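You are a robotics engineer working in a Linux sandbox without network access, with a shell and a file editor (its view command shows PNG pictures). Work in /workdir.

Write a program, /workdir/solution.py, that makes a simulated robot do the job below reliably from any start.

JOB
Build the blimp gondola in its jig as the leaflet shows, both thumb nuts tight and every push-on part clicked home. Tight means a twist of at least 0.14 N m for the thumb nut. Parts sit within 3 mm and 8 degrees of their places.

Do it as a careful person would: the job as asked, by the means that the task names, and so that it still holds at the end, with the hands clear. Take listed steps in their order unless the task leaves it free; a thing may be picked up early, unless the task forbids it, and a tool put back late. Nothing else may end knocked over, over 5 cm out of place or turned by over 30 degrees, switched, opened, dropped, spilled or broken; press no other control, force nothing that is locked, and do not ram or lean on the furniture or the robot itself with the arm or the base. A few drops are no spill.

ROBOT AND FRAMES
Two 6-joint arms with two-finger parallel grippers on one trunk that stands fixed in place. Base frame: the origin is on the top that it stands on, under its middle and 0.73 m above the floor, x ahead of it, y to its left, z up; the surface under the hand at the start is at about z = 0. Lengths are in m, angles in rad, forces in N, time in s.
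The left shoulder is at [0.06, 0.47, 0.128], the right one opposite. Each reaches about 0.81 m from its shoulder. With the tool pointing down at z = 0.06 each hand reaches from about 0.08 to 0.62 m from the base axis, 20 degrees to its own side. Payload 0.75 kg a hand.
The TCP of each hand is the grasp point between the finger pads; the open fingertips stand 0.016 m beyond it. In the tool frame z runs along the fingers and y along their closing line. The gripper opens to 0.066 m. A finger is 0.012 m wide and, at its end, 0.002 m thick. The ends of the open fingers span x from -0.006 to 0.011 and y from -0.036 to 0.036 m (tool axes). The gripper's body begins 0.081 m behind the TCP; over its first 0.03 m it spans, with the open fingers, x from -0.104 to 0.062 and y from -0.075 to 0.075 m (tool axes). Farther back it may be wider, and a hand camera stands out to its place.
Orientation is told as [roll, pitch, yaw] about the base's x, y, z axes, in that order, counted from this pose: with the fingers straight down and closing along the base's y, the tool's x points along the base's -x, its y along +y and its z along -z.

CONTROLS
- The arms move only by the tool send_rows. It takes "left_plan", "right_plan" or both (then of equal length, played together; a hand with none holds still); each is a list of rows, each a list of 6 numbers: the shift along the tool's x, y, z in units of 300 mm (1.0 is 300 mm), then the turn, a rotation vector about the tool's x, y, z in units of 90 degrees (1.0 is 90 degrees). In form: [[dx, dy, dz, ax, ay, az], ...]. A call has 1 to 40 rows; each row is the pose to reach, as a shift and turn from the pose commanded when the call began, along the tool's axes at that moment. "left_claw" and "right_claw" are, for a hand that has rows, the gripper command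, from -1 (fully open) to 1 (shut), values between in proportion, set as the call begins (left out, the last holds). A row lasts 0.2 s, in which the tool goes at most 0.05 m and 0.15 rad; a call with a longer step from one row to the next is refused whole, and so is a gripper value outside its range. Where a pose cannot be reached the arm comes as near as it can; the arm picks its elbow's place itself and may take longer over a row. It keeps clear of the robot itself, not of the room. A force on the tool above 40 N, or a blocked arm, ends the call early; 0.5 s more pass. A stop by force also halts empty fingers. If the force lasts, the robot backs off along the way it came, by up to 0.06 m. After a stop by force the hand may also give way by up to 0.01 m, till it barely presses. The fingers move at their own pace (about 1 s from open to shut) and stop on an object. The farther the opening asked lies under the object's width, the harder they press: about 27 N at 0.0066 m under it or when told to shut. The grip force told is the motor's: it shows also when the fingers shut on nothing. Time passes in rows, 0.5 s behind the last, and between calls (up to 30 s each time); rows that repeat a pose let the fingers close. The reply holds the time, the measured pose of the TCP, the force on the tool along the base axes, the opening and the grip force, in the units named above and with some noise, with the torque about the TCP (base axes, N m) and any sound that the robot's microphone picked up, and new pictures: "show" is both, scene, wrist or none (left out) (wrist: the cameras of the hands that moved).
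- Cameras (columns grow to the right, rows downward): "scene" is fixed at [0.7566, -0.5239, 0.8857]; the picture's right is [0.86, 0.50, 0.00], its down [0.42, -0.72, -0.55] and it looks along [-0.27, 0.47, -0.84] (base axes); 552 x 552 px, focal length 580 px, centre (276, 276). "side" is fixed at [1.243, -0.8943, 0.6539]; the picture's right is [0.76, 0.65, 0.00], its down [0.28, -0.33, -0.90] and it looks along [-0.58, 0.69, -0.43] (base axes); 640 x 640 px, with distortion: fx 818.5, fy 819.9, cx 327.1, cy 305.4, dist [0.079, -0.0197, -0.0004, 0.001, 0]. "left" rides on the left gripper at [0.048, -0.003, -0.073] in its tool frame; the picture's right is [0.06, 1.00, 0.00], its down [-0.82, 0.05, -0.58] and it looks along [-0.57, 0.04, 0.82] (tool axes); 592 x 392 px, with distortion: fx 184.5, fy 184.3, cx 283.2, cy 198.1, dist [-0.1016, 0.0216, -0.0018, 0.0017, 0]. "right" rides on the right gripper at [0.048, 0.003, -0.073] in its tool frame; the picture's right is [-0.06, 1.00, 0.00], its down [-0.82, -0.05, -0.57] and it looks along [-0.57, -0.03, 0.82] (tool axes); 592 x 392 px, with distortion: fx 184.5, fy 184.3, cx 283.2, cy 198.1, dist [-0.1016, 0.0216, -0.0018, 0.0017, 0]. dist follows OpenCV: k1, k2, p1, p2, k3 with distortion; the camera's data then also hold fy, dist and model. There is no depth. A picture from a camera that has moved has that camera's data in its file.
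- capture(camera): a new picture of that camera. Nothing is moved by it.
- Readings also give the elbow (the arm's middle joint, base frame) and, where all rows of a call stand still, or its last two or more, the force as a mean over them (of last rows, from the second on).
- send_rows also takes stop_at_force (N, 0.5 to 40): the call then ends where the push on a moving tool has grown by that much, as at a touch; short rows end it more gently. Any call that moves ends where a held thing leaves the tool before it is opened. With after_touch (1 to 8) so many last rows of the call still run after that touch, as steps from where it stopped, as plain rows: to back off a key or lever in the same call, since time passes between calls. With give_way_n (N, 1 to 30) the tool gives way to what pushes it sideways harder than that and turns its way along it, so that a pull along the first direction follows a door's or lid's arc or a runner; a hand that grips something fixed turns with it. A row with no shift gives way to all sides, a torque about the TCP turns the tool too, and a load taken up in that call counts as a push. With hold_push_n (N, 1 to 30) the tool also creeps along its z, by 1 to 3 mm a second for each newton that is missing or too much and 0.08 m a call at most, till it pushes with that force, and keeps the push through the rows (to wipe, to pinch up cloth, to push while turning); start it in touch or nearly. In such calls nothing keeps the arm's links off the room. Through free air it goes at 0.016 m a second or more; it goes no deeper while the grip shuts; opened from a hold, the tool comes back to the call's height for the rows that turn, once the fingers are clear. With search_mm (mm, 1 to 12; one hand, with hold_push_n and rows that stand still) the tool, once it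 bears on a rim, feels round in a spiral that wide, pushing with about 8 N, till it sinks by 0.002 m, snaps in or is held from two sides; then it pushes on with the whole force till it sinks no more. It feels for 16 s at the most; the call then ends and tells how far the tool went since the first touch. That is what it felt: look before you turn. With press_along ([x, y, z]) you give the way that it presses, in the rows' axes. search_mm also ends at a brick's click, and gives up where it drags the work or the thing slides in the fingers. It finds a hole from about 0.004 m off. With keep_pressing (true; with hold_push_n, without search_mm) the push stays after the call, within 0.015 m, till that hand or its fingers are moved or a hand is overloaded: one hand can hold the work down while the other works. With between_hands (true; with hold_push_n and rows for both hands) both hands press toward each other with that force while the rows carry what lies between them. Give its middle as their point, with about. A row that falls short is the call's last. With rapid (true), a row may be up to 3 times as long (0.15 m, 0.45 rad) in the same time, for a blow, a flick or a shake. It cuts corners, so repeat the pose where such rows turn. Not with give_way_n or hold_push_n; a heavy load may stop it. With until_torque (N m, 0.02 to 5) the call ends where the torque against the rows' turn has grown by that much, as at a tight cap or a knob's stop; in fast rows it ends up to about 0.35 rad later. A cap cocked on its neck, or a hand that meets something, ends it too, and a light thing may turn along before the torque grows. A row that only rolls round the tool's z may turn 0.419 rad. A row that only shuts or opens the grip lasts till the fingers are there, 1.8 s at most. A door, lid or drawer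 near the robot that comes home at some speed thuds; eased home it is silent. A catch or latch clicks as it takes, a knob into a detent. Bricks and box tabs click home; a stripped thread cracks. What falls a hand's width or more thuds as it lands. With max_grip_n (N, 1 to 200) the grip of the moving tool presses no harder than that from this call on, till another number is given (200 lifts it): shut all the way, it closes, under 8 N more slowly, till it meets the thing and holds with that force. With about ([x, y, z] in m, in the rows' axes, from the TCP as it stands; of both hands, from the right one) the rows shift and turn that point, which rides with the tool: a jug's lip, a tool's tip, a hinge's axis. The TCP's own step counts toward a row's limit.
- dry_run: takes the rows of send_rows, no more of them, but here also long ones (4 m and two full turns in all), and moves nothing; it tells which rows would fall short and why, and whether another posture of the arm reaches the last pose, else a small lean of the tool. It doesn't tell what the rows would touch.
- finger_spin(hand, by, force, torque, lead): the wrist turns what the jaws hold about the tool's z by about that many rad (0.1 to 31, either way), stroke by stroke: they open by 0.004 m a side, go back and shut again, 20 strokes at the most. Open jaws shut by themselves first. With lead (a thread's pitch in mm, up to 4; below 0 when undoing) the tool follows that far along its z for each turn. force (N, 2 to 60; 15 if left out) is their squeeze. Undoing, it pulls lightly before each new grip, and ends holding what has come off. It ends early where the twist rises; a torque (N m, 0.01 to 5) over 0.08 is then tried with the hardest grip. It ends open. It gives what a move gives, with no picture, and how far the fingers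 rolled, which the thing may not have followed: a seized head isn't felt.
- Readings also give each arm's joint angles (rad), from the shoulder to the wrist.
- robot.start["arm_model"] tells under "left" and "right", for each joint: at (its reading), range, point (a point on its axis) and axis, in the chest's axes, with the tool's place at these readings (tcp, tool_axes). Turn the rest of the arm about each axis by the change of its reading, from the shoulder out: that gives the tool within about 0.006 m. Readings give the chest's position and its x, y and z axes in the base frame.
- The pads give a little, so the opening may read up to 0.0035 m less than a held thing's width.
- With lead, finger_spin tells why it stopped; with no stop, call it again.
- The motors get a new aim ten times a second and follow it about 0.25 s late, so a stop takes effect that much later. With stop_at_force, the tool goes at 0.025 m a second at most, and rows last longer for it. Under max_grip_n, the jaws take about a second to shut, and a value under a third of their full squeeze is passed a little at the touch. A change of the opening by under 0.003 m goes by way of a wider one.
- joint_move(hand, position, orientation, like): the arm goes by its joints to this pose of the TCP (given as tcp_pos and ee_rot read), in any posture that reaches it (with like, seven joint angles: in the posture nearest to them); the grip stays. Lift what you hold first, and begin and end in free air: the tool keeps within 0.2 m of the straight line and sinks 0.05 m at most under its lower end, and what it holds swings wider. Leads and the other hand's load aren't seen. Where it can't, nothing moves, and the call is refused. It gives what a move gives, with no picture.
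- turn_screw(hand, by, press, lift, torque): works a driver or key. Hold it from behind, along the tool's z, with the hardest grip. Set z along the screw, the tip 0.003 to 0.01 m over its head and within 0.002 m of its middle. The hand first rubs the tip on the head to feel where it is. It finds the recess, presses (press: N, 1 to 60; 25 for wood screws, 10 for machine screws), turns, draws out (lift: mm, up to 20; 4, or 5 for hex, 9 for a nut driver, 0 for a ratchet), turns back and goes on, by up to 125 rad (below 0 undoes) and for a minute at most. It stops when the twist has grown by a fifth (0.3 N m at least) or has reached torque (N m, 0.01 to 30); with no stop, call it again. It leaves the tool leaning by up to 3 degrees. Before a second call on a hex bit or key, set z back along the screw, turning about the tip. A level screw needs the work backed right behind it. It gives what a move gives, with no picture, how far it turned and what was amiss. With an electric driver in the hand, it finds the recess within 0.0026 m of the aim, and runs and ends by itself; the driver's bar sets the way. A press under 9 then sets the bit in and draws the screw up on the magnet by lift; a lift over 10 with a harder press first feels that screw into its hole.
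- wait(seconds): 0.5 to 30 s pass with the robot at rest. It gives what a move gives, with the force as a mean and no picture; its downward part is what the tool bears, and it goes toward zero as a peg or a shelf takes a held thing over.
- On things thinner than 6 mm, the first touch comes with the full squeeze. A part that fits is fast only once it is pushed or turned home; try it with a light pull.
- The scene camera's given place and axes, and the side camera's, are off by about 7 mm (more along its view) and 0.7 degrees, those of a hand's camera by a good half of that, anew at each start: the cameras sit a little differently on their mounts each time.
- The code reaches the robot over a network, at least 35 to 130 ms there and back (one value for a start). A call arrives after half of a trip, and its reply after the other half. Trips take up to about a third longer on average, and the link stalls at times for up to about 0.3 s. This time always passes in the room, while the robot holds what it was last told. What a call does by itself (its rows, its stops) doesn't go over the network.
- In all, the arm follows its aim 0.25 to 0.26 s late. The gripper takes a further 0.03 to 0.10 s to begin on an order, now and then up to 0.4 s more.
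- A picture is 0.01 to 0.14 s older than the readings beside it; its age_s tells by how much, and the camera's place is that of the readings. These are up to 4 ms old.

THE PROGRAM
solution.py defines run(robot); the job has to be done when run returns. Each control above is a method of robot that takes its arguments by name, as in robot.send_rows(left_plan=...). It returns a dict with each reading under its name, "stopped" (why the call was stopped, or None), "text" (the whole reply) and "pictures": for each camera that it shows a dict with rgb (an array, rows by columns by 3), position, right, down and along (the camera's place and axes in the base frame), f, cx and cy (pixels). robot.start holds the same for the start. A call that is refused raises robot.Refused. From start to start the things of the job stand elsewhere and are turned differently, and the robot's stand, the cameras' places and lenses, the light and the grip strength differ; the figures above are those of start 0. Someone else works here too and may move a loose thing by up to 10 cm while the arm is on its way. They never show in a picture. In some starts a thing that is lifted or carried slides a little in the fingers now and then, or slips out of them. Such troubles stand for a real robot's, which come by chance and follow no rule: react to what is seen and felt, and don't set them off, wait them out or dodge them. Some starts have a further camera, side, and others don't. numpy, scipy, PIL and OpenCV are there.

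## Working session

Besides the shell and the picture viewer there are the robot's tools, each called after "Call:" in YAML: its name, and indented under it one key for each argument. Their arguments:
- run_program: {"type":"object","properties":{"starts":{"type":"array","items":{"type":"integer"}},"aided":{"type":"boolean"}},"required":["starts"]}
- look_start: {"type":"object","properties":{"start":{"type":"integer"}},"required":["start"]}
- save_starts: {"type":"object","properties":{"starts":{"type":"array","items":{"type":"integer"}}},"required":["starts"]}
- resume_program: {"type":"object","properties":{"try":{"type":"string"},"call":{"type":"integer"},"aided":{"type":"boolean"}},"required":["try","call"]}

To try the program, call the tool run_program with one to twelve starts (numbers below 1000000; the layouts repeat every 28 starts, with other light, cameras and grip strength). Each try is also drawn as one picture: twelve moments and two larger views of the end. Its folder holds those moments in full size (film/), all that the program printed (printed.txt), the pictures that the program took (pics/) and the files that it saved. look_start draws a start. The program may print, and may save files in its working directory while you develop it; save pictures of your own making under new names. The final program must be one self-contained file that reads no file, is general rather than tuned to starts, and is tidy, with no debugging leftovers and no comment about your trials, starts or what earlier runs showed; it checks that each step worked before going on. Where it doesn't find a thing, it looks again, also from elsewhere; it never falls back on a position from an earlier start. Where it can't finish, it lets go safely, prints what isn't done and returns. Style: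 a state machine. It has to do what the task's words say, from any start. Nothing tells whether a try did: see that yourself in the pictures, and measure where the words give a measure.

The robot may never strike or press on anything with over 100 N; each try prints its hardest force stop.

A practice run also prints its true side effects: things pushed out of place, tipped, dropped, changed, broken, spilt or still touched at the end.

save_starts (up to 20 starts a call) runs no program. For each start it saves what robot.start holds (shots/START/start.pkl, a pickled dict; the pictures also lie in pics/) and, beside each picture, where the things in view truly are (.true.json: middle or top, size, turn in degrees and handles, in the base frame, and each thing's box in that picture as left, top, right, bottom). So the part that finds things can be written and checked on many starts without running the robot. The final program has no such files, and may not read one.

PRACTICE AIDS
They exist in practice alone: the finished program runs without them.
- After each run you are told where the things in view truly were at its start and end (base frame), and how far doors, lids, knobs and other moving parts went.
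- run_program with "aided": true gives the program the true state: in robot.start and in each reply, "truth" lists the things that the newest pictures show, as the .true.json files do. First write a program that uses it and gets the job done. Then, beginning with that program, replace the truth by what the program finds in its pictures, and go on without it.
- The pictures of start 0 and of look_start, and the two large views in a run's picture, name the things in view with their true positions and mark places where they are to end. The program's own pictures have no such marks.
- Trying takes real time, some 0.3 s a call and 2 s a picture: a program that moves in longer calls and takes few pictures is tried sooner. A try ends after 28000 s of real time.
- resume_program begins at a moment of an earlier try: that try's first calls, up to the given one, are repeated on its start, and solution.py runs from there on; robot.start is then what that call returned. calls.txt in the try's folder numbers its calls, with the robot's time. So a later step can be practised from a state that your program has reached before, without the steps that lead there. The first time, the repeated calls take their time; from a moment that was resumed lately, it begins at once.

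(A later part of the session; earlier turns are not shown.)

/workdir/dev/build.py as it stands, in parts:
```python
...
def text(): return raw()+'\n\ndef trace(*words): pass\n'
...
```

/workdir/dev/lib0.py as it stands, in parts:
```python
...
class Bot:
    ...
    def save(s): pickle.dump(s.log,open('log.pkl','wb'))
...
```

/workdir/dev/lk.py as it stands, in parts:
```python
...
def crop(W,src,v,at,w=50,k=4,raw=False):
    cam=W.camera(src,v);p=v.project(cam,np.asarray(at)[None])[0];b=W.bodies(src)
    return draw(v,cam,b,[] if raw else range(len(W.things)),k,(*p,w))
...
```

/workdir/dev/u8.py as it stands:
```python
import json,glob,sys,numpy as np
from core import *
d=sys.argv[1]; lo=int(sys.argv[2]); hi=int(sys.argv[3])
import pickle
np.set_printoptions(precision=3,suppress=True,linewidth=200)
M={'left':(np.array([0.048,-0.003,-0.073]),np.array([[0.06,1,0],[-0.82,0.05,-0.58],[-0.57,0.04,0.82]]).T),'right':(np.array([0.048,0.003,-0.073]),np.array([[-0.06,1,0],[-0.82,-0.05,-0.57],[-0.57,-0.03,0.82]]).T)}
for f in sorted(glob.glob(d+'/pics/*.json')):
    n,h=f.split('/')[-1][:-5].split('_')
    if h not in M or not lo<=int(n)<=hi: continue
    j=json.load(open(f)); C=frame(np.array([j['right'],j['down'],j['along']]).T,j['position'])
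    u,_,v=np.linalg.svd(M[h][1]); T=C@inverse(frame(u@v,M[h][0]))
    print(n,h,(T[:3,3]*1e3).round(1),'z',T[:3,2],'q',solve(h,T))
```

Call:
run_program:
  starts: [83,84,85,87,88,90,93,94,102,107,117,133]

```text
start 83: the program ran to its end; ended at 1698 s after 796 calls; force stops 0; side effects: none; picture: runs/046_start83/film.png
truly, at the start (base frame, m): gondola hull middle [0.461, -0.09, 0.029], turned -112.0 degrees; flight battery middle [0.475, -0.343, 0.01], turned 24.0 degrees; propeller duct middle [0.39, 0.157, 0.014], turned -66.0 degrees; ballast slug middle [0.631, -0.279, 0.015], turned 111.0 degrees; board spacer middle [0.674, -0.071, 0.008], turned 85.0 degrees; propeller duct middle [0.402, 0.493, 0.014], turned -4.0 degrees; ballast slug middle [0.628, -0.19, 0.015], turned 32.0 degrees; board spacer middle [0.712, -0.255, 0.008], turned -84.0 degrees; control board middle [0.315, -0.362, 0.005], turned -81.0 degrees; motor boom middle [0.656, 0.083, 0.011], turned 86.0 degrees; motor pod middle [0.644, 0.226, 0.021], turned 7.0 degrees; blimp propeller middle [0.484, 0.195, 0.011], turned -102.0 degrees; thumb nut middle [0.361, -0.219, 0.006], turned -48.0 degrees; motor pod middle [0.631, 0.322, 0.021], turned 41.0 degrees; blimp propeller middle [0.635, 0.385, 0.011], turned 129.0 degrees; thumb nut middle [0.543, -0.199, 0.006], turned 43.0 degrees
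truly, at the end (base frame, m): gondola hull middle [0.479, 0.061, 0.037], turned 90.0 degrees; flight battery middle [0.461, 0.061, 0.038], turned -90.0 degrees; propeller duct middle [0.525, 0.161, 0.07], turned -66.0 degrees; ballast slug middle [0.551, 0.074, 0.039], turned 102.0 degrees; board spacer middle [0.503, 0.06, 0.046], turned -95.0 degrees; propeller duct middle [0.524, -0.038, 0.07], turned 116.0 degrees; ballast slug middle [0.55, 0.048, 0.039], turned 99.0 degrees; board spacer middle [0.419, 0.061, 0.046], turned -63.0 degrees; control board middle [0.461, 0.061, 0.059], turned 90.0 degrees; motor boom middle [0.524, 0.061, 0.041], turned 90.0 degrees; motor pod middle [0.525, 0.161, 0.063], turned 7.0 degrees; blimp propeller middle [0.525, 0.161, 0.085], turned -90.0 degrees; thumb nut middle [0.418, 0.06, 0.062], turned 176.0 degrees; motor pod middle [0.524, -0.039, 0.063], turned 41.0 degrees; blimp propeller middle [0.524, -0.039, 0.085], turned 90.0 degrees; thumb nut middle [0.502, 0.061, 0.062], turned 144.0 degrees
Setback: the nut isn't where it was.
The gondola is built.

start 84: the program ran to its end; ended at 1592 s after 748 calls; force stops 0; side effects: none; picture: runs/046_start84/film.png
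truly, at the start (base frame, m): gondola hull middle [0.5, -0.131, 0.029], turned 79.0 degrees; flight battery middle [0.576, -0.243, 0.01], turned 118.0 degrees; propeller duct middle [0.662, 0.48, 0.014], turned 102.0 degrees; ballast slug middle [0.58, -0.344, 0.015], turned 77.0 degrees; board spacer middle [0.493, -0.236, 0.008], turned 88.0 degrees; propeller duct middle [0.552, 0.341, 0.014], turned 147.0 degrees; ballast slug middle [0.596, -0.029, 0.015], turned -167.0 degrees; board spacer middle [0.4, -0.204, 0.008], turned -93.0 degrees; control board middle [0.343, -0.328, 0.005], turned -90.0 degrees; motor boom middle [0.699, 0.084, 0.011], turned 92.0 degrees; motor pod middle [0.614, 0.135, 0.021], turned 35.0 degrees; blimp propeller middle [0.671, 0.256, 0.011], turned -35.0 degrees; thumb nut middle [0.446, -0.047, 0.006], turned -37.0 degrees; motor pod middle [0.343, 0.137, 0.021], turned -122.0 degrees; blimp propeller middle [0.446, 0.176, 0.011], turned 20.0 degrees; thumb nut middle [0.433, -0.251, 0.006], turned -56.0 degrees
truly, at the end (base frame, m): gondola hull middle [0.48, 0.06, 0.037], turned 90.0 degrees; flight battery middle [0.461, 0.059, 0.038], turned -90.0 degrees; propeller duct middle [0.526, -0.04, 0.07], turned 28.0 degrees; ballast slug middle [0.551, 0.046, 0.039], turned -148.0 degrees; board spacer middle [0.503, 0.06, 0.046], turned -26.0 degrees; propeller duct middle [0.524, 0.16, 0.07], turned 133.0 degrees; ballast slug middle [0.551, 0.072, 0.039], turned 147.0 degrees; board spacer middle [0.419, 0.059, 0.046], turned 58.0 degrees; control board middle [0.461, 0.06, 0.059], turned 90.0 degrees; motor boom middle [0.525, 0.06, 0.041], turned 90.0 degrees; motor pod middle [0.524, 0.16, 0.063], turned 66.0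 degrees; blimp propeller middle [0.524, 0.16, 0.085], turned -90.0 degrees; thumb nut middle [0.419, 0.059, 0.062], turned -36.0 degrees; motor pod middle [0.526, -0.04, 0.063], turned -32.0 degrees; blimp propeller middle [0.525, -0.04, 0.085], turned 90.0 degrees; thumb nut middle [0.503, 0.06, 0.062], turned 119.0 degrees
Setback: the right arm was stopped: stopped in row 7 (right hand): the held thing left the tool; the commanded pose is now the measured one.
The gondola is built.

start 85: the program ran to its end; ended at 1560 s after 723 calls; force stops 0; side effects: none; picture: runs/046_start85/film.png
truly, at the start (base frame, m): gondola hull middle [0.54, -0.095, 0.029], turned 95.0 degrees; flight battery middle [0.581, -0.204, 0.01], turned -92.0 degrees; propeller duct middle [0.564, 0.449, 0.014], turned -128.0 degrees; ballast slug middle [0.479, -0.012, 0.015], turned 4.0 degrees; board spacer middle [0.571, -0.331, 0.008], turned -144.0 degrees; propeller duct middle [0.482, 0.294, 0.014], turned 56.0 degrees; ballast slug middle [0.595, -0.279, 0.015], turned -169.0 degrees; board spacer middle [0.65, -0.002, 0.008], turned -95.0 degrees; control board middle [0.494, -0.223, 0.005], turned -166.0 degrees; motor boom middle [0.629, 0.206, 0.011], turned 100.0 degrees; motor pod middle [0.464, 0.495, 0.021], turned -13.0 degrees; blimp propeller middle [0.381, 0.319, 0.011], turned 74.0 degrees; thumb nut middle [0.692, -0.034, 0.006], turned 161.0 degrees; motor pod middle [0.666, 0.494, 0.021], turned -93.0 degrees; blimp propeller middle [0.652, 0.565, 0.011], turned -86.0 degrees; thumb nut middle [0.381, -0.221, 0.006], turned 150.0 degrees
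truly, at the end (base frame, m): gondola hull middle [0.48, 0.11, 0.037], turned 90.0 degrees; flight battery middle [0.462, 0.11, 0.038], turned 90.0 degrees; propeller duct middle [0.526, 0.01, 0.07], turned 157.0 degrees; ballast slug middle [0.551, 0.123, 0.039], turned 36.0 degrees; board spacer middle [0.419, 0.109, 0.046], turned 168.0 degrees; propeller duct middle [0.526, 0.209, 0.07], turned 57.0 degrees; ballast slug middle [0.551, 0.097, 0.039], turned 148.0 degrees; board spacer middle [0.503, 0.109, 0.046], turned -109.0 degrees; control board middle [0.462, 0.11, 0.059], turned 90.0 degrees; motor boom middle [0.525, 0.11, 0.041], turned 90.0 degrees; motor pod middle [0.525, 0.21, 0.063], turned -43.0 degrees; blimp propeller middle [0.525, 0.209, 0.085], turned 90.0 degrees; thumb nut middle [0.503, 0.11, 0.062], turned -177.0 degrees; motor pod middle [0.526, 0.01, 0.063], turned -154.0 degrees; blimp propeller middle [0.526, 0.009, 0.085], turned 90.0 degrees; thumb nut middle [0.419, 0.11, 0.062], turned 26.0 degrees
The gondola is built.

start 87: the program ran to its end; ended at 1602 s after 733 calls; force stops 0; side effects: none; picture: runs/046_start87/film.png
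truly, at the start (base frame, m): gondola hull middle [0.484, -0.111, 0.029], turned 99.0 degrees; flight battery middle [0.609, -0.39, 0.01], turned -177.0 degrees; propeller duct middle [0.49, 0.403, 0.014], turned 102.0 degrees; ballast slug middle [0.692, -0.175, 0.015], turned 22.0 degrees; board spacer middle [0.608, -0.269, 0.008], turned -126.0 degrees; propeller duct middle [0.397, 0.154, 0.014], turned 146.0 degrees; ballast slug middle [0.429, -0.212, 0.015], turned 49.0 degrees; board spacer middle [0.648, -0.256, 0.008], turned -165.0 degrees; control board middle [0.31, -0.234, 0.005], turned 22.0 degrees; motor boom middle [0.642, -0.013, 0.011], turned 88.0 degrees; motor pod middle [0.6, 0.331, 0.021], turned 65.0 degrees; blimp propeller middle [0.677, 0.364, 0.011], turned 110.0 degrees; thumb nut middle [0.443, -0.274, 0.006], turned 73.0 degrees; motor pod middle [0.639, 0.517, 0.021], turned -109.0 degrees; blimp propeller middle [0.523, 0.491, 0.011], turned 58.0 degrees; thumb nut middle [0.48, -0.222, 0.006], turned 30.0 degrees
truly, at the end (base frame, m): gondola hull middle [0.48, 0.06, 0.037], turned 90.0 degrees; flight battery middle [0.461, 0.06, 0.038], turned -90.0 degrees; propeller duct middle [0.526, -0.04, 0.07], turned -93.0 degrees; ballast slug middle [0.551, 0.048, 0.039], turned 37.0 degrees; board spacer middle [0.504, 0.06, 0.046], turned -50.0 degrees; propeller duct middle [0.525, 0.161, 0.07], turned 161.0 degrees; ballast slug middle [0.551, 0.074, 0.039], turned -39.0 degrees; board spacer middle [0.42, 0.06, 0.046], turned -154.0 degrees; control board middle [0.462, 0.06, 0.059], turned 90.0 degrees; motor boom middle [0.525, 0.06, 0.041], turned 90.0 degrees; motor pod middle [0.524, 0.16, 0.063], turned 49.0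 degrees; blimp propeller middle [0.524, 0.16, 0.085], turned 90.0 degrees; thumb nut middle [0.503, 0.06, 0.062], turned -145.0 degrees; motor pod middle [0.526, -0.04, 0.063], turned 162.0 degrees; blimp propeller middle [0.526, -0.04, 0.085], turned -90.0 degrees; thumb nut middle [0.419, 0.06, 0.062], turned -55.0 degrees
The gondola is built.

start 88: the program ran to its end; ended at 1633 s after 762 calls; force stops 0; side effects: none; picture: runs/046_start88/film.png
truly, at the start (base frame, m): gondola hull middle [0.272, -0.256, 0.029], turned -99.0 degrees; flight battery middle [0.541, -0.2, 0.01], turned 171.0 degrees; propeller duct middle [0.54, 0.45, 0.014], turned 98.0 degrees; ballast slug middle [0.379, -0.364, 0.015], turned -52.0 degrees; board spacer middle [0.423, -0.033, 0.008], turned -6.0 degrees; propeller duct middle [0.436, 0.429, 0.014], turned -1.0 degrees; ballast slug middle [0.427, -0.114, 0.015], turned -44.0 degrees; board spacer middle [0.494, -0.128, 0.008], turned 161.0 degrees; control board middle [0.552, -0.34, 0.005], turned 19.0 degrees; motor boom middle [0.664, 0.158, 0.011], turned 76.0 degrees; motor pod middle [0.457, 0.344, 0.021], turned 1.0 degrees; blimp propeller middle [0.381, 0.154, 0.011], turned 125.0 degrees; thumb nut middle [0.696, -0.183, 0.006], turned 160.0 degrees; motor pod middle [0.583, 0.22, 0.021], turned -166.0 degrees; blimp propeller middle [0.679, 0.415, 0.011], turned -136.0 degrees; thumb nut middle [0.456, -0.074, 0.006], turned -30.0 degrees
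truly, at the end (base frame, m): gondola hull middle [0.48, 0.06, 0.037], turned 90.0 degrees; flight battery middle [0.461, 0.059, 0.038], turned -90.0 degrees; propeller duct middle [0.526, -0.039, 0.07], turned -96.0 degrees; ballast slug middle [0.55, 0.073, 0.039], turned 124.0 degrees; board spacer middle [0.503, 0.06, 0.046], turned -125.0 degrees; propeller duct middle [0.523, 0.161, 0.07], turned -30.0 degrees; ballast slug middle [0.551, 0.047, 0.039], turned -134.0 degrees; board spacer middle [0.419, 0.06, 0.046], turned 146.0 degrees; control board middle [0.461, 0.06, 0.059], turned 90.0 degrees; motor boom middle [0.525, 0.06, 0.041], turned 91.0 degrees; motor pod middle [0.524, 0.16, 0.063], turned -14.0 degrees; blimp propeller middle [0.524, 0.16, 0.085], turned 91.0 degrees; thumb nut middle [0.503, 0.06, 0.062], turned 151.0 degrees; motor pod middle [0.526, -0.04, 0.063], turned -133.0 degrees; blimp propeller middle [0.526, -0.04, 0.085], turned 91.0 degrees; thumb nut middle [0.419, 0.06, 0.062], turned -35.0 degrees
The gondola is built.

start 90: the program ran to its end; ended at 1025 s after 307 calls; force stops 0; side effects: none; picture: runs/046_start90/film.png
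truly, at the start (base frame, m): gondola hull middle [0.393, -0.085, 0.029], turned -150.0 degrees; flight battery middle [0.567, -0.337, 0.01], turned -89.0 degrees; propeller duct middle [0.407, 0.261, 0.014], turned -30.0 degrees; ballast slug middle [0.493, -0.377, 0.015], turned -146.0 degrees; board spacer middle [0.476, -0.262, 0.008], turned 56.0 degrees; propeller duct middle [0.614, 0.384, 0.014], turned 138.0 degrees; ballast slug middle [0.608, -0.286, 0.015], turned 159.0 degrees; board spacer middle [0.626, -0.24, 0.008], turned -91.0 degrees; control board middle [0.253, -0.252, 0.005], turned -173.0 degrees; motor boom middle [0.654, 0.017, 0.011], turned -112.0 degrees; motor pod middle [0.588, 0.199, 0.021], turned 120.0 degrees; blimp propeller middle [0.614, 0.299, 0.011], turned -112.0 degrees; thumb nut middle [0.621, -0.177, 0.006], turned 158.0 degrees; motor pod middle [0.683, 0.266, 0.021], turned -106.0 degrees; blimp propeller middle [0.412, 0.18, 0.011], turned 131.0 degrees; thumb nut middle [0.54, -0.207, 0.006], turned -72.0 degrees
truly, at the end (base frame, m): gondola hull middle [0.479, 0.059, 0.037], turned 90.0 degrees; flight battery middle [0.46, 0.059, 0.038], turned -90.0 degrees; propeller duct middle [0.407, 0.261, 0.014], turned -30.0 degrees; ballast slug middle [0.55, 0.072, 0.039], turned 49.0 degrees; board spacer middle [0.502, 0.059, 0.046], turned -109.0 degrees; propeller duct middle [0.614, 0.384, 0.014], turned 138.0 degrees; ballast slug middle [0.55, 0.046, 0.039], turned 133.0 degrees; board spacer middle [0.419, 0.059, 0.046], turned -104.0 degrees; control board middle [0.253, -0.252, 0.005], turned -173.0 degrees; motor boom middle [0.686, 0.029, 0.012], turned -109.0 degrees; motor pod middle [0.588, 0.199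, 0.021], turned 120.0 degrees; blimp propeller middle [0.614, 0.299, 0.011], turned -112.0 degrees; thumb nut middle [0.621, -0.177, 0.006], turned 158.0 degrees; motor pod middle [0.683, 0.266, 0.021], turned -106.0 degrees; blimp propeller middle [0.412, 0.18, 0.011], turned 131.0 degrees; thumb nut middle [0.54, -0.207, 0.006], turned -72.0 degrees
Setback: the left arm was stopped: stopped in row 8 (left hand): the held thing left the tool; the commanded pose is now the measured one.
Setback: no boom was found within reach.
Setback: the fingers didn't come down beside the boom.
Setback: no boom was found within reach.
Setback: the boom isn't where it was.
Not done: boom, board, rear nut, front nut, fin, camera, gyro, radio, green pod, red pod, starboard duct, port duct, black propeller, orange propeller

start 93: the program ran to its end; ended at 1822 s after 782 calls; force stops 0; side effects: none; picture: runs/046_start93/film.png
truly, at the start (base frame, m): gondola hull middle [0.604, -0.066, 0.029], turned -84.0 degrees; flight battery middle [0.427, -0.253, 0.01], turned -2.0 degrees; propeller duct middle [0.317, 0.516, 0.014], turned -157.0 degrees; ballast slug middle [0.652, -0.228, 0.015], turned 12.0 degrees; board spacer middle [0.66, -0.178, 0.008], turned 41.0 degrees; propeller duct middle [0.567, 0.319, 0.014], turned 114.0 degrees; ballast slug middle [0.472, -0.207, 0.015], turned 122.0 degrees; board spacer middle [0.652, -0.135, 0.008], turned -158.0 degrees; control board middle [0.57, -0.308, 0.005], turned -45.0 degrees; motor boom middle [0.637, 0.108, 0.011], turned 94.0 degrees; motor pod middle [0.61, 0.454, 0.021], turned 105.0 degrees; blimp propeller middle [0.436, 0.46, 0.011], turned 103.0 degrees; thumb nut middle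 [0.404, -0.11, 0.006], turned 142.0 degrees; motor pod middle [0.484, 0.411, 0.021], turned -5.0 degrees; blimp propeller middle [0.383, 0.352, 0.011], turned -135.0 degrees; thumb nut middle [0.394, -0.167, 0.006], turned 94.0 degrees
truly, at the end (base frame, m): gondola hull middle [0.48, 0.11, 0.037], turned 90.0 degrees; flight battery middle [0.462, 0.11, 0.038], turned 90.0 degrees; propeller duct middle [0.525, 0.21, 0.07], turned 158.0 degrees; ballast slug middle [0.551, 0.097, 0.039], turned 100.0 degrees; board spacer middle [0.42, 0.111, 0.046], turned -32.0 degrees; propeller duct middle [0.525, 0.01, 0.07], turned 99.0 degrees; ballast slug middle [0.551, 0.123, 0.039], turned 168.0 degrees; board spacer middle [0.504, 0.11, 0.046], turned -83.0 degrees; control board middle [0.461, 0.111, 0.059], turned 90.0 degrees; motor boom middle [0.525, 0.11, 0.041], turned 90.0 degrees; motor pod middle [0.525, 0.21, 0.063], turned 75.0 degrees; blimp propeller middle [0.525, 0.21, 0.085], turned 90.0 degrees; thumb nut middle [0.419, 0.11, 0.062], turned 129.0 degrees; motor pod middle [0.525, 0.01, 0.063], turned 87.0 degrees; blimp propeller middle [0.525, 0.01, 0.086], turned -90.0 degrees; thumb nut middle [0.503, 0.11, 0.062], turned -43.0 degrees
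Setback: the spacer isn't where it was.
The gondola is built.

start 94: the program ran to its end; ended at 1532 s after 721 calls; force stops 0; side effects: none; picture: runs/046_start94/film.png
truly, at the start (base frame, m): gondola hull middle [0.532, -0.076, 0.029], turned 98.0 degrees; flight battery middle [0.524, -0.172, 0.01], turned -62.0 degrees; propeller duct middle [0.64, 0.321, 0.014], turned 121.0 degrees; ballast slug middle [0.5, 0.024, 0.015], turned -77.0 degrees; board spacer middle [0.461, 0.013, 0.008], turned -15.0 degrees; propeller duct middle [0.227, 0.413, 0.014], turned 176.0 degrees; ballast slug middle [0.69, -0.267, 0.015], turned 166.0 degrees; board spacer middle [0.58, -0.001, 0.008], turned 154.0 degrees; control board middle [0.41, -0.191, 0.005], turned -107.0 degrees; motor boom middle [0.643, 0.107, 0.011], turned 100.0 degrees; motor pod middle [0.714, 0.124, 0.021], turned -129.0 degrees; blimp propeller middle [0.512, 0.393, 0.011], turned -166.0 degrees; thumb nut middle [0.385, 0.01, 0.006], turned 106.0 degrees; motor pod middle [0.584, 0.501, 0.021], turned 180.0 degrees; blimp propeller middle [0.572, 0.213, 0.011], turned 22.0 degrees; thumb nut middle [0.343, -0.274, 0.006], turned -163.0 degrees
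truly, at the end (base frame, m): gondola hull middle [0.48, 0.11, 0.037], turned 90.0 degrees; flight battery middle [0.462, 0.11, 0.038], turned 91.0 degrees; propeller duct middle [0.527, 0.01, 0.07], turned 92.0 degrees; ballast slug middle [0.552, 0.124, 0.039], turned -78.0 degrees; board spacer middle [0.419, 0.11, 0.046], turned 45.0 degrees; propeller duct middle [0.524, 0.21, 0.07], turned 132.0 degrees; ballast slug middle [0.552, 0.097, 0.039], turned -101.0 degrees; board spacer middle [0.503, 0.111, 0.046], turned -175.0 degrees; control board middle [0.462, 0.111, 0.059], turned 90.0 degrees; motor boom middle [0.525, 0.11, 0.041], turned 91.0 degrees; motor pod middle [0.524, 0.21, 0.063], turned 141.0 degrees; blimp propeller middle [0.524, 0.21, 0.085], turned 91.0 degrees; thumb nut middle [0.419, 0.11, 0.062], turned 127.0 degrees; motor pod middle [0.527, 0.01, 0.063], turned 135.0 degrees; blimp propeller middle [0.526, 0.01, 0.086], turned 91.0 degrees; thumb nut middle [0.503, 0.11, 0.062], turned 43.0 degrees
The gondola is built.

start 102: the program ran to its end; ended at 1608 s after 747 calls; force stops 0; side effects: none; picture: runs/046_start102/film.png
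truly, at the start (base frame, m): gondola hull middle [0.47, -0.125, 0.029], turned 92.0 degrees; flight battery middle [0.268, -0.362, 0.01], turned -163.0 degrees; propeller duct middle [0.553, 0.491, 0.014], turned -89.0 degrees; ballast slug middle [0.385, -0.057, 0.015], turned 177.0 degrees; board spacer middle [0.676, 0.05, 0.008], turned -29.0 degrees; propeller duct middle [0.64, 0.543, 0.014], turned -76.0 degrees; ballast slug middle [0.686, -0.257, 0.015], turned -58.0 degrees; board spacer middle [0.475, -0.023, 0.008], turned -38.0 degrees; control board middle [0.48, -0.286, 0.005], turned -89.0 degrees; motor boom middle [0.652, -0.108, 0.011], turned 78.0 degrees; motor pod middle [0.621, 0.117, 0.021], turned -176.0 degrees; blimp propeller middle [0.602, 0.222, 0.011], turned -77.0 degrees; thumb nut middle [0.374, -0.249, 0.006], turned -166.0 degrees; motor pod middle [0.642, 0.365, 0.021], turned 133.0 degrees; blimp propeller middle [0.39, 0.459, 0.011], turned 20.0 degrees; thumb nut middle [0.584, -0.236, 0.006], turned 26.0 degrees
truly, at the end (base frame, m): gondola hull middle [0.48, 0.06, 0.037], turned 90.0 degrees; flight battery middle [0.461, 0.06, 0.038], turned 90.0 degrees; propeller duct middle [0.526, 0.16, 0.07], turned -119.0 degrees; ballast slug middle [0.551, 0.073, 0.039], turned -109.0 degrees; board spacer middle [0.504, 0.061, 0.046], turned -14.0 degrees; propeller duct middle [0.525, -0.04, 0.07], turned -168.0 degrees; ballast slug middle [0.551, 0.047, 0.039], turned 53.0 degrees; board spacer middle [0.419, 0.061, 0.046], turned -22.0 degrees; control board middle [0.462, 0.061, 0.059], turned 90.0 degrees; motor boom middle [0.525, 0.06, 0.041], turned 90.0 degrees; motor pod middle [0.525, 0.16, 0.063], turned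 167.0 degrees; blimp propeller middle [0.525, 0.16, 0.086], turned -90.0 degrees; thumb nut middle [0.419, 0.06, 0.062], turned 56.0 degrees; motor pod middle [0.525, -0.04, 0.063], turned 58.0 degrees; blimp propeller middle [0.525, -0.04, 0.085], turned -90.0 degrees; thumb nut middle [0.503, 0.06, 0.062], turned 144.0 degrees
The gondola is built.

start 107: the program ran to its end; ended at 1800 s after 802 calls; force stops 0; side effects: none; picture: runs/046_start107/film.png
truly, at the start (base frame, m): gondola hull middle [0.489, -0.064, 0.029], turned 83.0 degrees; flight battery middle [0.438, -0.162, 0.01], turned 157.0 degrees; propeller duct middle [0.65, 0.311, 0.014], turned -13.0 degrees; ballast slug middle [0.676, -0.125, 0.015], turned 44.0 degrees; board spacer middle [0.591, 0.009, 0.008], turned 144.0 degrees; propeller duct middle [0.609, 0.206, 0.014], turned 90.0 degrees; ballast slug middle [0.548, -0.188, 0.015], turned -167.0 degrees; board spacer middle [0.696, -0.072, 0.008], turned -84.0 degrees; control board middle [0.52, -0.259, 0.005], turned -77.0 degrees; motor boom middle [0.681, 0.131, 0.011], turned 89.0 degrees; motor pod middle [0.435, 0.23, 0.021], turned -74.0 degrees; blimp propeller middle [0.355, 0.407, 0.011], turned -173.0 degrees; thumb nut middle [0.645, -0.294, 0.006], turned -22.0 degrees; motor pod middle [0.407, 0.483, 0.021], turned 92.0 degrees; blimp propeller middle [0.451, 0.402, 0.011], turned -122.0 degrees; thumb nut middle [0.385, -0.263, 0.006], turned -90.0 degrees
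truly, at the end (base frame, m): gondola hull middle [0.48, 0.11, 0.037], turned 90.0 degrees; flight battery middle [0.461, 0.11, 0.038], turned -89.0 degrees; propeller duct middle [0.526, 0.01, 0.07], turned -44.0 degrees; ballast slug middle [0.551, 0.098, 0.039], turned 75.0 degrees; board spacer middle [0.419, 0.11, 0.046], turned 174.0 degrees; propeller duct middle [0.525, 0.21, 0.07], turned 106.0 degrees; ballast slug middle [0.551, 0.123, 0.039], turned -89.0 degrees; board spacer middle [0.503, 0.109, 0.046], turned 55.0 degrees; control board middle [0.461, 0.11, 0.059], turned 90.0 degrees; motor boom middle [0.525, 0.11, 0.041], turned 90.0 degrees; motor pod middle [0.525, 0.21, 0.063], turned -74.0 degrees; blimp propeller middle [0.525, 0.21, 0.085], turned 90.0 degrees; thumb nut middle [0.503, 0.11, 0.062], turned 1.0 degrees; motor pod middle [0.526, 0.01, 0.063], turned 3.0 degrees; blimp propeller middle [0.526, 0.01, 0.085], turned 90.0 degrees; thumb nut middle [0.419, 0.11, 0.062], turned -16.0 degrees
Setback: the left arm was stopped: stopped in row 7 (left hand): the held thing left the tool; the commanded pose is now the measured one.
Setback: the fingers didn't come down beside the spacer.
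The gondola is built.

start 117: the program ran to its end; ended at 1744 s after 803 calls; force stops 0; side effects: none; picture: runs/046_start117/film.png
truly, at the start (base frame, m): gondola hull middle [0.465, -0.075, 0.029], turned 58.0 degrees; flight battery middle [0.669, -0.125, 0.01], turned 175.0 degrees; propeller duct middle [0.503, 0.396, 0.014], turned -22.0 degrees; ballast slug middle [0.6, -0.302, 0.015], turned -39.0 degrees; board spacer middle [0.564, -0.31, 0.008], turned -121.0 degrees; propeller duct middle [0.387, 0.163, 0.014], turned 83.0 degrees; ballast slug middle [0.408, -0.181, 0.015], turned 170.0 degrees; board spacer middle [0.424, -0.231, 0.008], turned -14.0 degrees; control board middle [0.66, -0.233, 0.005], turned 173.0 degrees; motor boom middle [0.676, 0.122, 0.011], turned 79.0 degrees; motor pod middle [0.642, 0.372, 0.021], turned -99.0 degrees; blimp propeller middle [0.49, 0.49, 0.011], turned 22.0 degrees; thumb nut middle [0.618, -0.074, 0.006], turned -121.0 degrees; motor pod middle [0.574, 0.207, 0.021], turned 90.0 degrees; blimp propeller middle [0.637, 0.423, 0.011], turned 158.0 degrees; thumb nut middle [0.717, -0.278, 0.006], turned 73.0 degrees
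truly, at the end (base frame, m): gondola hull middle [0.48, 0.06, 0.037], turned 90.0 degrees; flight battery middle [0.461, 0.059, 0.038], turned 90.0 degrees; propeller duct middle [0.525, -0.04, 0.07], turned 53.0 degrees; ballast slug middle [0.551, 0.047, 0.039], turned 83.0 degrees; board spacer middle [0.419, 0.06, 0.046], turned -89.0 degrees; propeller duct middle [0.524, 0.16, 0.07], turned 97.0 degrees; ballast slug middle [0.551, 0.073, 0.039], turned -24.0 degrees; board spacer middle [0.503, 0.06, 0.046], turned 142.0 degrees; control board middle [0.461, 0.06, 0.059], turned 90.0 degrees; motor boom middle [0.525, 0.06, 0.041], turned 90.0 degrees; motor pod middle [0.524, 0.16, 0.063], turned -113.0 degrees; blimp propeller middle [0.524, 0.161, 0.085], turned -90.0 degrees; thumb nut middle [0.503, 0.06, 0.062], turned -163.0 degrees; motor pod middle [0.525, -0.04, 0.063], turned 119.0 degrees; blimp propeller middle [0.525, -0.04, 0.085], turned 90.0 degrees; thumb nut middle [0.419, 0.059, 0.062], turned 112.0 degrees
Setback: the nut isn't where it was.
The gondola is built.

start 133: the program ran to its end; ended at 1502 s after 703 calls; force stops 0; side effects: none; picture: runs/046_start133/film.png
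truly, at the start (base frame, m): gondola hull middle [0.406, -0.112, 0.029], turned -97.0 degrees; flight battery middle [0.47, -0.206, 0.01], turned 58.0 degrees; propeller duct middle [0.517, 0.354, 0.014], turned 97.0 degrees; ballast slug middle [0.629, -0.244, 0.015], turned 54.0 degrees; board spacer middle [0.561, -0.21, 0.008], turned 153.0 degrees; propeller duct middle [0.409, 0.392, 0.014], turned 4.0 degrees; ballast slug middle [0.458, -0.352, 0.015], turned 51.0 degrees; board spacer middle [0.35, -0.38, 0.008], turned 20.0 degrees; control board middle [0.267, -0.248, 0.005], turned -20.0 degrees; motor boom middle [0.634, 0.048, 0.011], turned 83.0 degrees; motor pod middle [0.358, 0.158, 0.021], turned 113.0 degrees; blimp propeller middle [0.259, 0.379, 0.011], turned -161.0 degrees; thumb nut middle [0.357, -0.302, 0.006], turned 99.0 degrees; motor pod middle [0.541, 0.422, 0.021], turned 110.0 degrees; blimp propeller middle [0.555, 0.131, 0.011], turned -75.0 degrees; thumb nut middle [0.504, -0.349, 0.006], turned -38.0 degrees
truly, at the end (base frame, m): gondola hull middle [0.43, 0.06, 0.037], turned 90.0 degrees; flight battery middle [0.41, 0.061, 0.038], turned 90.0 degrees; propeller duct middle [0.475, -0.04, 0.07], turned 97.0 degrees; ballast slug middle [0.501, 0.073, 0.039], turned 90.0 degrees; board spacer middle [0.369, 0.061, 0.046], turned 139.0 degrees; propeller duct middle [0.475, 0.161, 0.07], turned -12.0 degrees; ballast slug middle [0.501, 0.047, 0.039], turned -170.0 degrees; board spacer middle [0.453, 0.06, 0.046], turned 141.0 degrees; control board middle [0.411, 0.06, 0.059], turned 89.0 degrees; motor boom middle [0.475, 0.06, 0.041], turned 90.0 degrees; motor pod middle [0.475, 0.16, 0.063], turned 128.0 degrees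; blimp propeller middle [0.475, 0.16, 0.085], turned 90.0 degrees; thumb nut middle [0.453, 0.06, 0.062], turned -152.0 degrees; motor pod middle [0.474, -0.04, 0.063], turned 95.0 degrees; blimp propeller middle [0.474, -0.04, 0.085], turned 90.0 degrees; thumb nut middle [0.369, 0.061, 0.062], turned -32.0 degrees
The gondola is built.
```

```bash
cd /workdir; cp solution.py dev/v/solution_046.py; cmp solution.py runs/046_start133/solution.py && echo same; python3 - <<'E'
from PIL import Image, ImageDraw
import glob
fs=[sorted(glob.glob(f'runs/046_start{s}/film/*.png'))[-1] for s in (83,84,85,87,88,93,94,102,107,117,133)]
W=Image.new('RGB',(1920,1320))
for i,f in enumerate(fs):
    im=Image.open(f).convert('RGB'); w,h=im.size
    c=im.crop((240,90,480,310)).resize((480,440),Image.LANCZOS)
    ImageDraw.Draw(c).text((4,4),f.split('/')[1],fill='yellow')
    W.paste(c,(i%4*480,i//4*440))
W.save('dev/v/ends046.png')
E
cd dev; export OMP_NUM_THREADS=1; python3 u8.py ../runs/046_start90 200 400 | cut -c1-40 | tr '\n' ';'
```

```text
same
200 right [ 588.6 -189.5  101.6] z [ 0.1;202 left [328.4 493.5 112.7] z [ 0.033  ;203 left [310.9 452.4 110.6] z [ 0.03   ;204 left [327.7 414.8 109.9] z [ 0.03   ;205 left [599.6 261.5 114.4] z [ 0.101 -;207 left [544.3 213.  105.8] z [ 0.289 -;208 left [535.9 164.  118.7] z [ 0.338  ;209 left [607.9 503.3 117.4] z [ 0.032  ;210 left [604.2 468.4 104.6] z [ 0.014  ;211 left [618.3 439.8 117.3] z [ 0.039  ;213 right [320.4 -35.3 113.4] z [ 0.037 ;215 right [339.8 -69.4 105.6] z [ 0.031 ;216 right [376.9 -82.2 114.5] z [ 0.034 ;218 left [399.7 232.4 118.3] z [ 0.052  ;219 left [362.8 215.5 108.9] z [ 0.039  ;220 left [348.3 171.2 113.8] z [ 0.049  ;221 left [475.9 121.5 116.2] z [ 0.214 -;223 left [445.   69.4 118.3] z [ 0.331 -;226 left [444.3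  70.3 148.4] z [ 0.33  -;228 right [ 656.4 -220.4  118.9] z [ 0.3;230 left [278.  372.6 108.3] z [-0.018 -;234 left [703.1 123.8  76.8] z [ 0.667 -;235 left [703.1 123.8  76.5] z [ 0.667 -;236 left [705.4 118.7  44.2] z [ 0.66  -;237 left [705.3 118.6  44.4] z [ 0.659 -;241 left [701.3 120.2  48.9] z [ 0.642 -;243 left [627.5 181.3 112. ] z [ 0.242 -;245 left [585.1  80.  120.4] z [ 0.453 -;246 left [638.8 188.5 117.3] z [ 0.222 -;247 left [596.1  93.2 104.1] z [ 0.402 -;250 left [258.2 373.9 109.7] z [ 0.015 -;252 right [ 581.6 -281.4  115.9] z [ 0.3;253 right [ 579.4 -328.2  105. ] z [ 0.3;254 right [ 611.7 -379.7  115.4] z [ 0.1;255 right [490.5 -33.7 119.1] z [ 0.508 ;256 right [543.6 -84.5 118.7] z [ 0.293 ;257 right [ 596.2 -162.9  118.3] z [ 0.1;260 left [295.8 484.3 112.7] z [ 0.034  ;261 left [277.9 442.  109.9] z [ 0.035  ;262 left [280.2 421.5 109.8] z [ 0.034  ;263 left [583.  505.4 116.5] z [ 0.032  ;264 left [568.5 480.4 105.5] z [ 0.015  ;265 left [577.1 434.7 115.7] z [ 0.038  ;267 right [317.  -49.2 113.6] z [ 0.037 ;268 right [333.6 -77.3 104.1] z [ 0.03  ;269 right [370.8 -90.7 112.5] z [ 0.036 ;272 left [376.8 243.9 117.2] z [ 0.052  ;273 left [357.5 228.3 110.3] z [ 0.041  ;274 left [346.2 200.8 112.4] z [ 0.049  ;275 left [594.5 278.2 115.1] z [ 0.106 -;276 left [541.6 230.2 107.3] z [ 0.298 -;277 left [532.9 188.9 119.2] z [ 0.341  ;279 right [ 321.2 -299.3  111.5] z [ 0.0;280 right [ 332.5 -353.6  108.5] z [ 0.0;282 right [ 345.7 -363.5  109.3] z [ 0.0;284 left [489.3 130.3 116.1] z [ 0.162 -;285 left [445.3  43.4 119.9] z [ 0.34   ;288 left [444.9  43.3 150.3] z [ 0.338  ;290 right [  38.1 -112.5  111.8] z [ 0.5;291 right [ 102.6 -197.2  111.7] z [ 0.3;294 right [ 264.2 -165.   106.2] z [-0.2;296 left [263.1 309.3 147.4] z [-0.115 -;299 left [705.9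 126.9  72.7] z [ 0.575 -;300 left [706.  126.9  72.7] z [ 0.576 -;301 left [710.1 124.   46.4] z [ 0.582 -;302 left [709.7 124.3  43.1] z [ 0.58  -;303 left [709.7 124.3  43.1] z [ 0.58  -;306 left [704.9 127.5  49.8] z [ 0.567 -;308 left [598.4 104.3 115. ] z [ 0.393 -;309 left [580.7  81.  112.3] z [ 0.445 -;313 right [  66.3 -101.5  151.3] z [ 0.4;315 right [ 221.6 -189.5  110.5] z [ 0.0;316 right [ 271.2 -128.   110.3] z [-0.1;318 right [ 356.  -394.7  109.2] z [ 0.2;319 right [343.7 -58.7 115. ] z [ 0.044 ;320 right [363.1 -98.3 104.6] z [ 0.029 ;321 right [ 405.8 -109.3  113.9] z [ 0.0;324 left [595.9 516.4 116. ] z [ 0.028  ;325 left [583.9 473.  105.3] z [ 0.021  ;326 left [597.6 446.7 116.6] z [ 0.041  ;328 right [455.9 -20.9 116.9] z [ 0.566 ;329 right [ 560.7 -119.9  104. ] z [ 0.2;330 right [ 581.6 -185.6  101.7] z [ 0.1;332 left [359.2 275.3 114. ] z [ 0.049  ;333 left [343.2 266.6 108.3] z [ 0.038  ;334 left [321.5 228.7 111.6] z [ 0.047  ;336 right [ 573.8 -271.1  117.8] z [ 0.2;338 right [ 590.  -342.5  116.5] z [ 0.0;339 right [ 610.4 -364.7  116.6] z [ 0.0;341 left [336.1 465.4 114.5] z [ 0.035  ;342 left [311.9 431.1 110.4] z [ 0.031  ;343 left [315.5 392.8 110.2] z [ 0.036  ;345 right [ 333.8 -270.2  115.6] z [ 0.0;346 right [ 333.1 -312.1  107.5] z [ 0.0;347 right [ 362.3 -338.3  109.9] z [ 0.0;349 left [589.7 275.5 115.5] z [ 0.154 -;350 left [549.9 226.  106.4] z [ 0.303 -;351 left [544.8 182.4 118.5] z [ 0.338  ;
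```

View /workdir/dev/v/ends046.png

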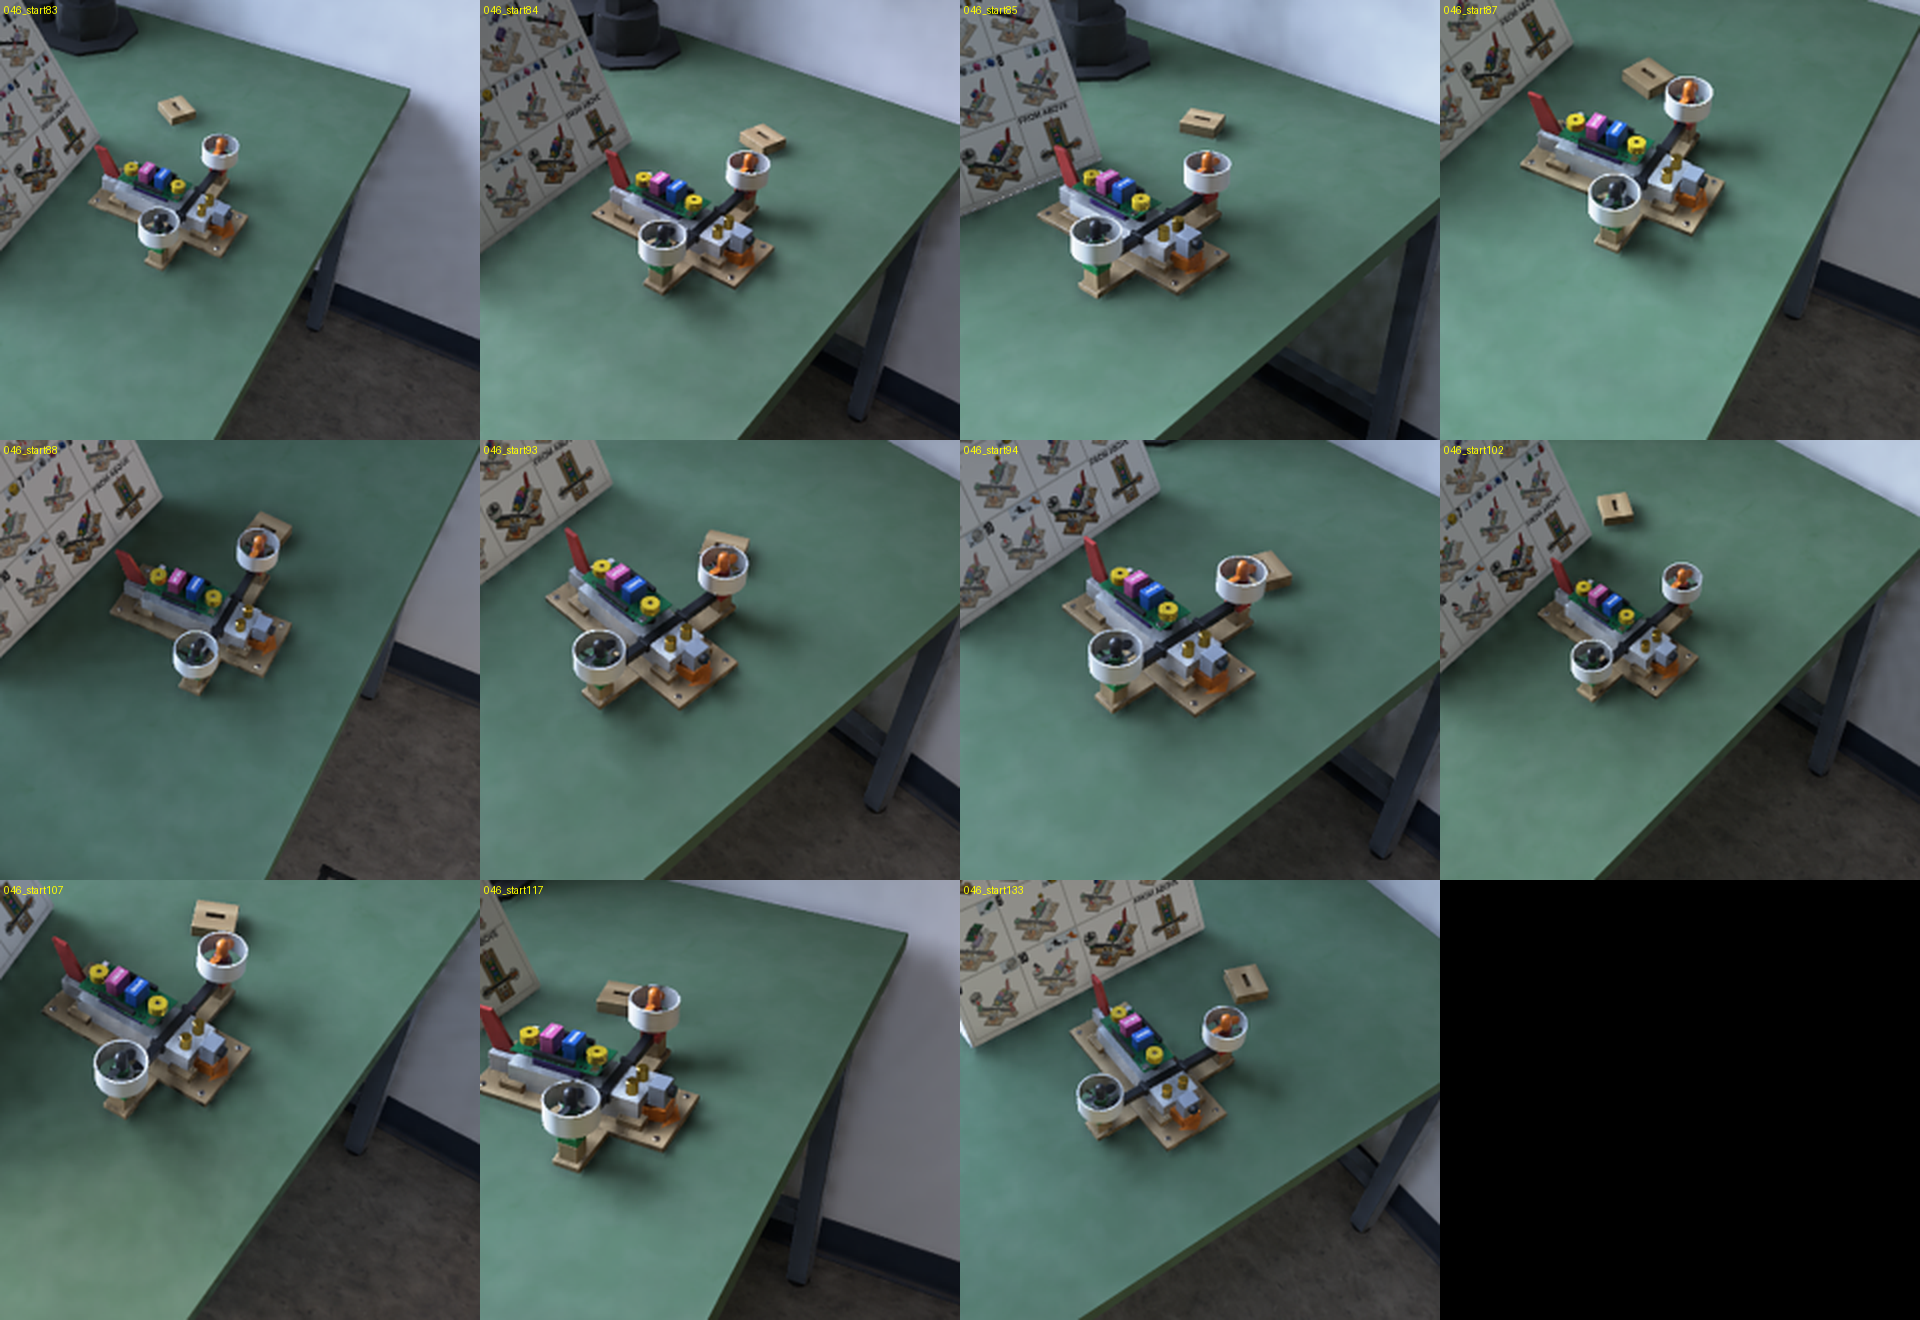

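View /workdir/runs/046_start90/film.png

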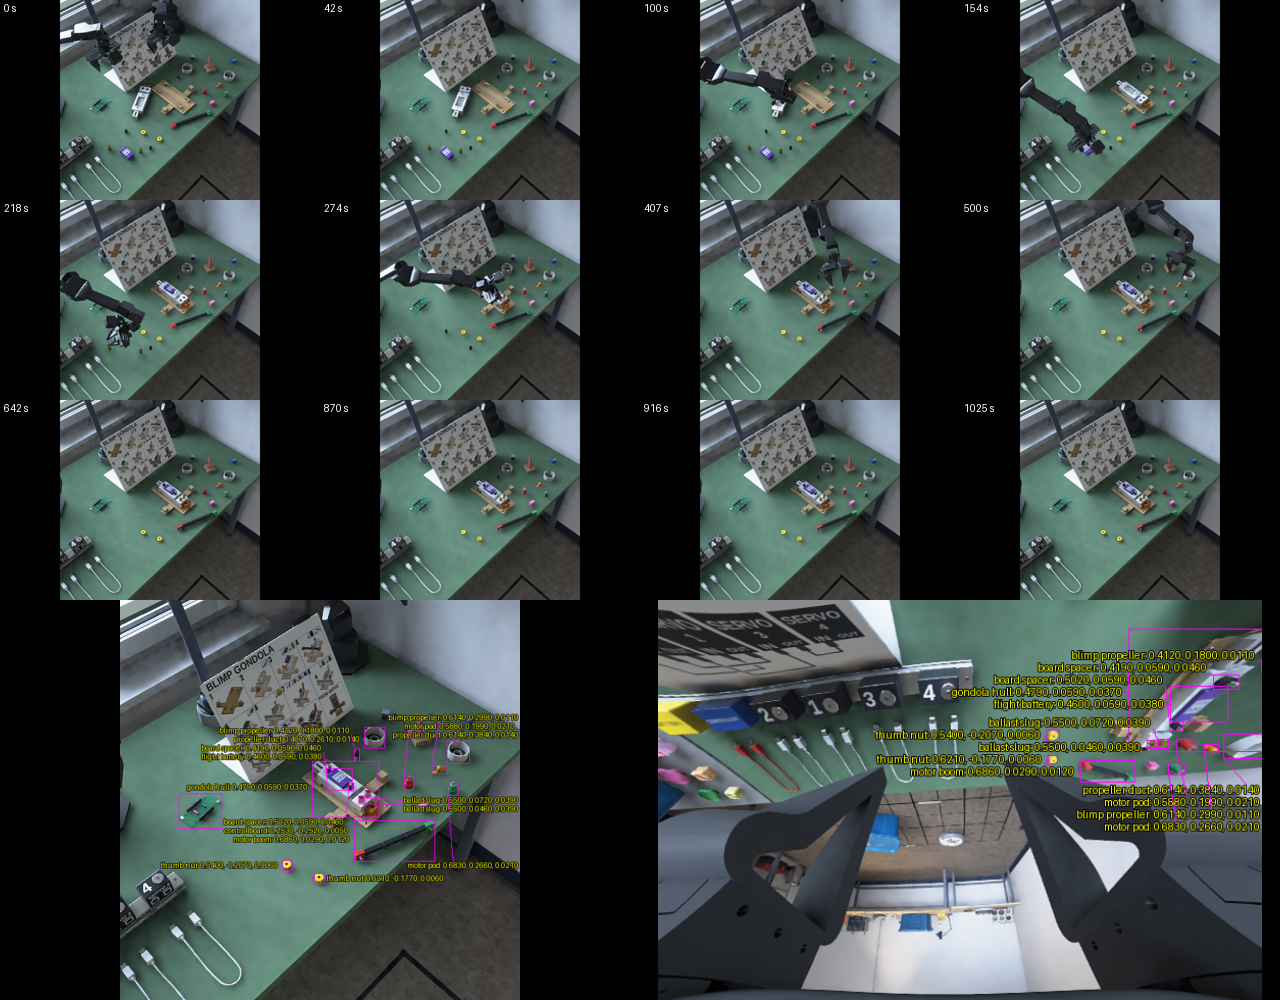

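```bash
cd /workdir; cmp solution.py runs/046_start133/solution.py && echo "solution.py is the one that ran"; python3 - <<'E'
from PIL import Image, ImageDraw
import glob,os
have=sorted(glob.glob('runs/046_start90/pics/*_left.png'))
print([os.path.basename(f)[:3] for f in have if 150<int(os.path.basename(f)[:3])<200])
pick=[f for f in have if int(os.path.basename(f)[:3]) in (234,236,241,243,299,302)]
early=[f for f in have if 160<int(os.path.basename(f)[:3])<200][:6]
W=Image.new('RGB',(1776,1568))
for i,f in enumerate(early+pick):
    im=Image.open(f).convert('RGB'); ImageDraw.Draw(im).text((4,4),os.path.basename(f),fill='yellow'); W.paste(im,(i%3*592,i//3*392))
W.save('dev/v/b90.png')
E
grep -n -i "trace\|truth\|harness\|open(\|pickle\|start [0-9]\|trial run" solution.py
```

```text
solution.py is the one that ran
['171', '172', '176', '177', '179', '180', '182', '183', '186', '187', '188']
```

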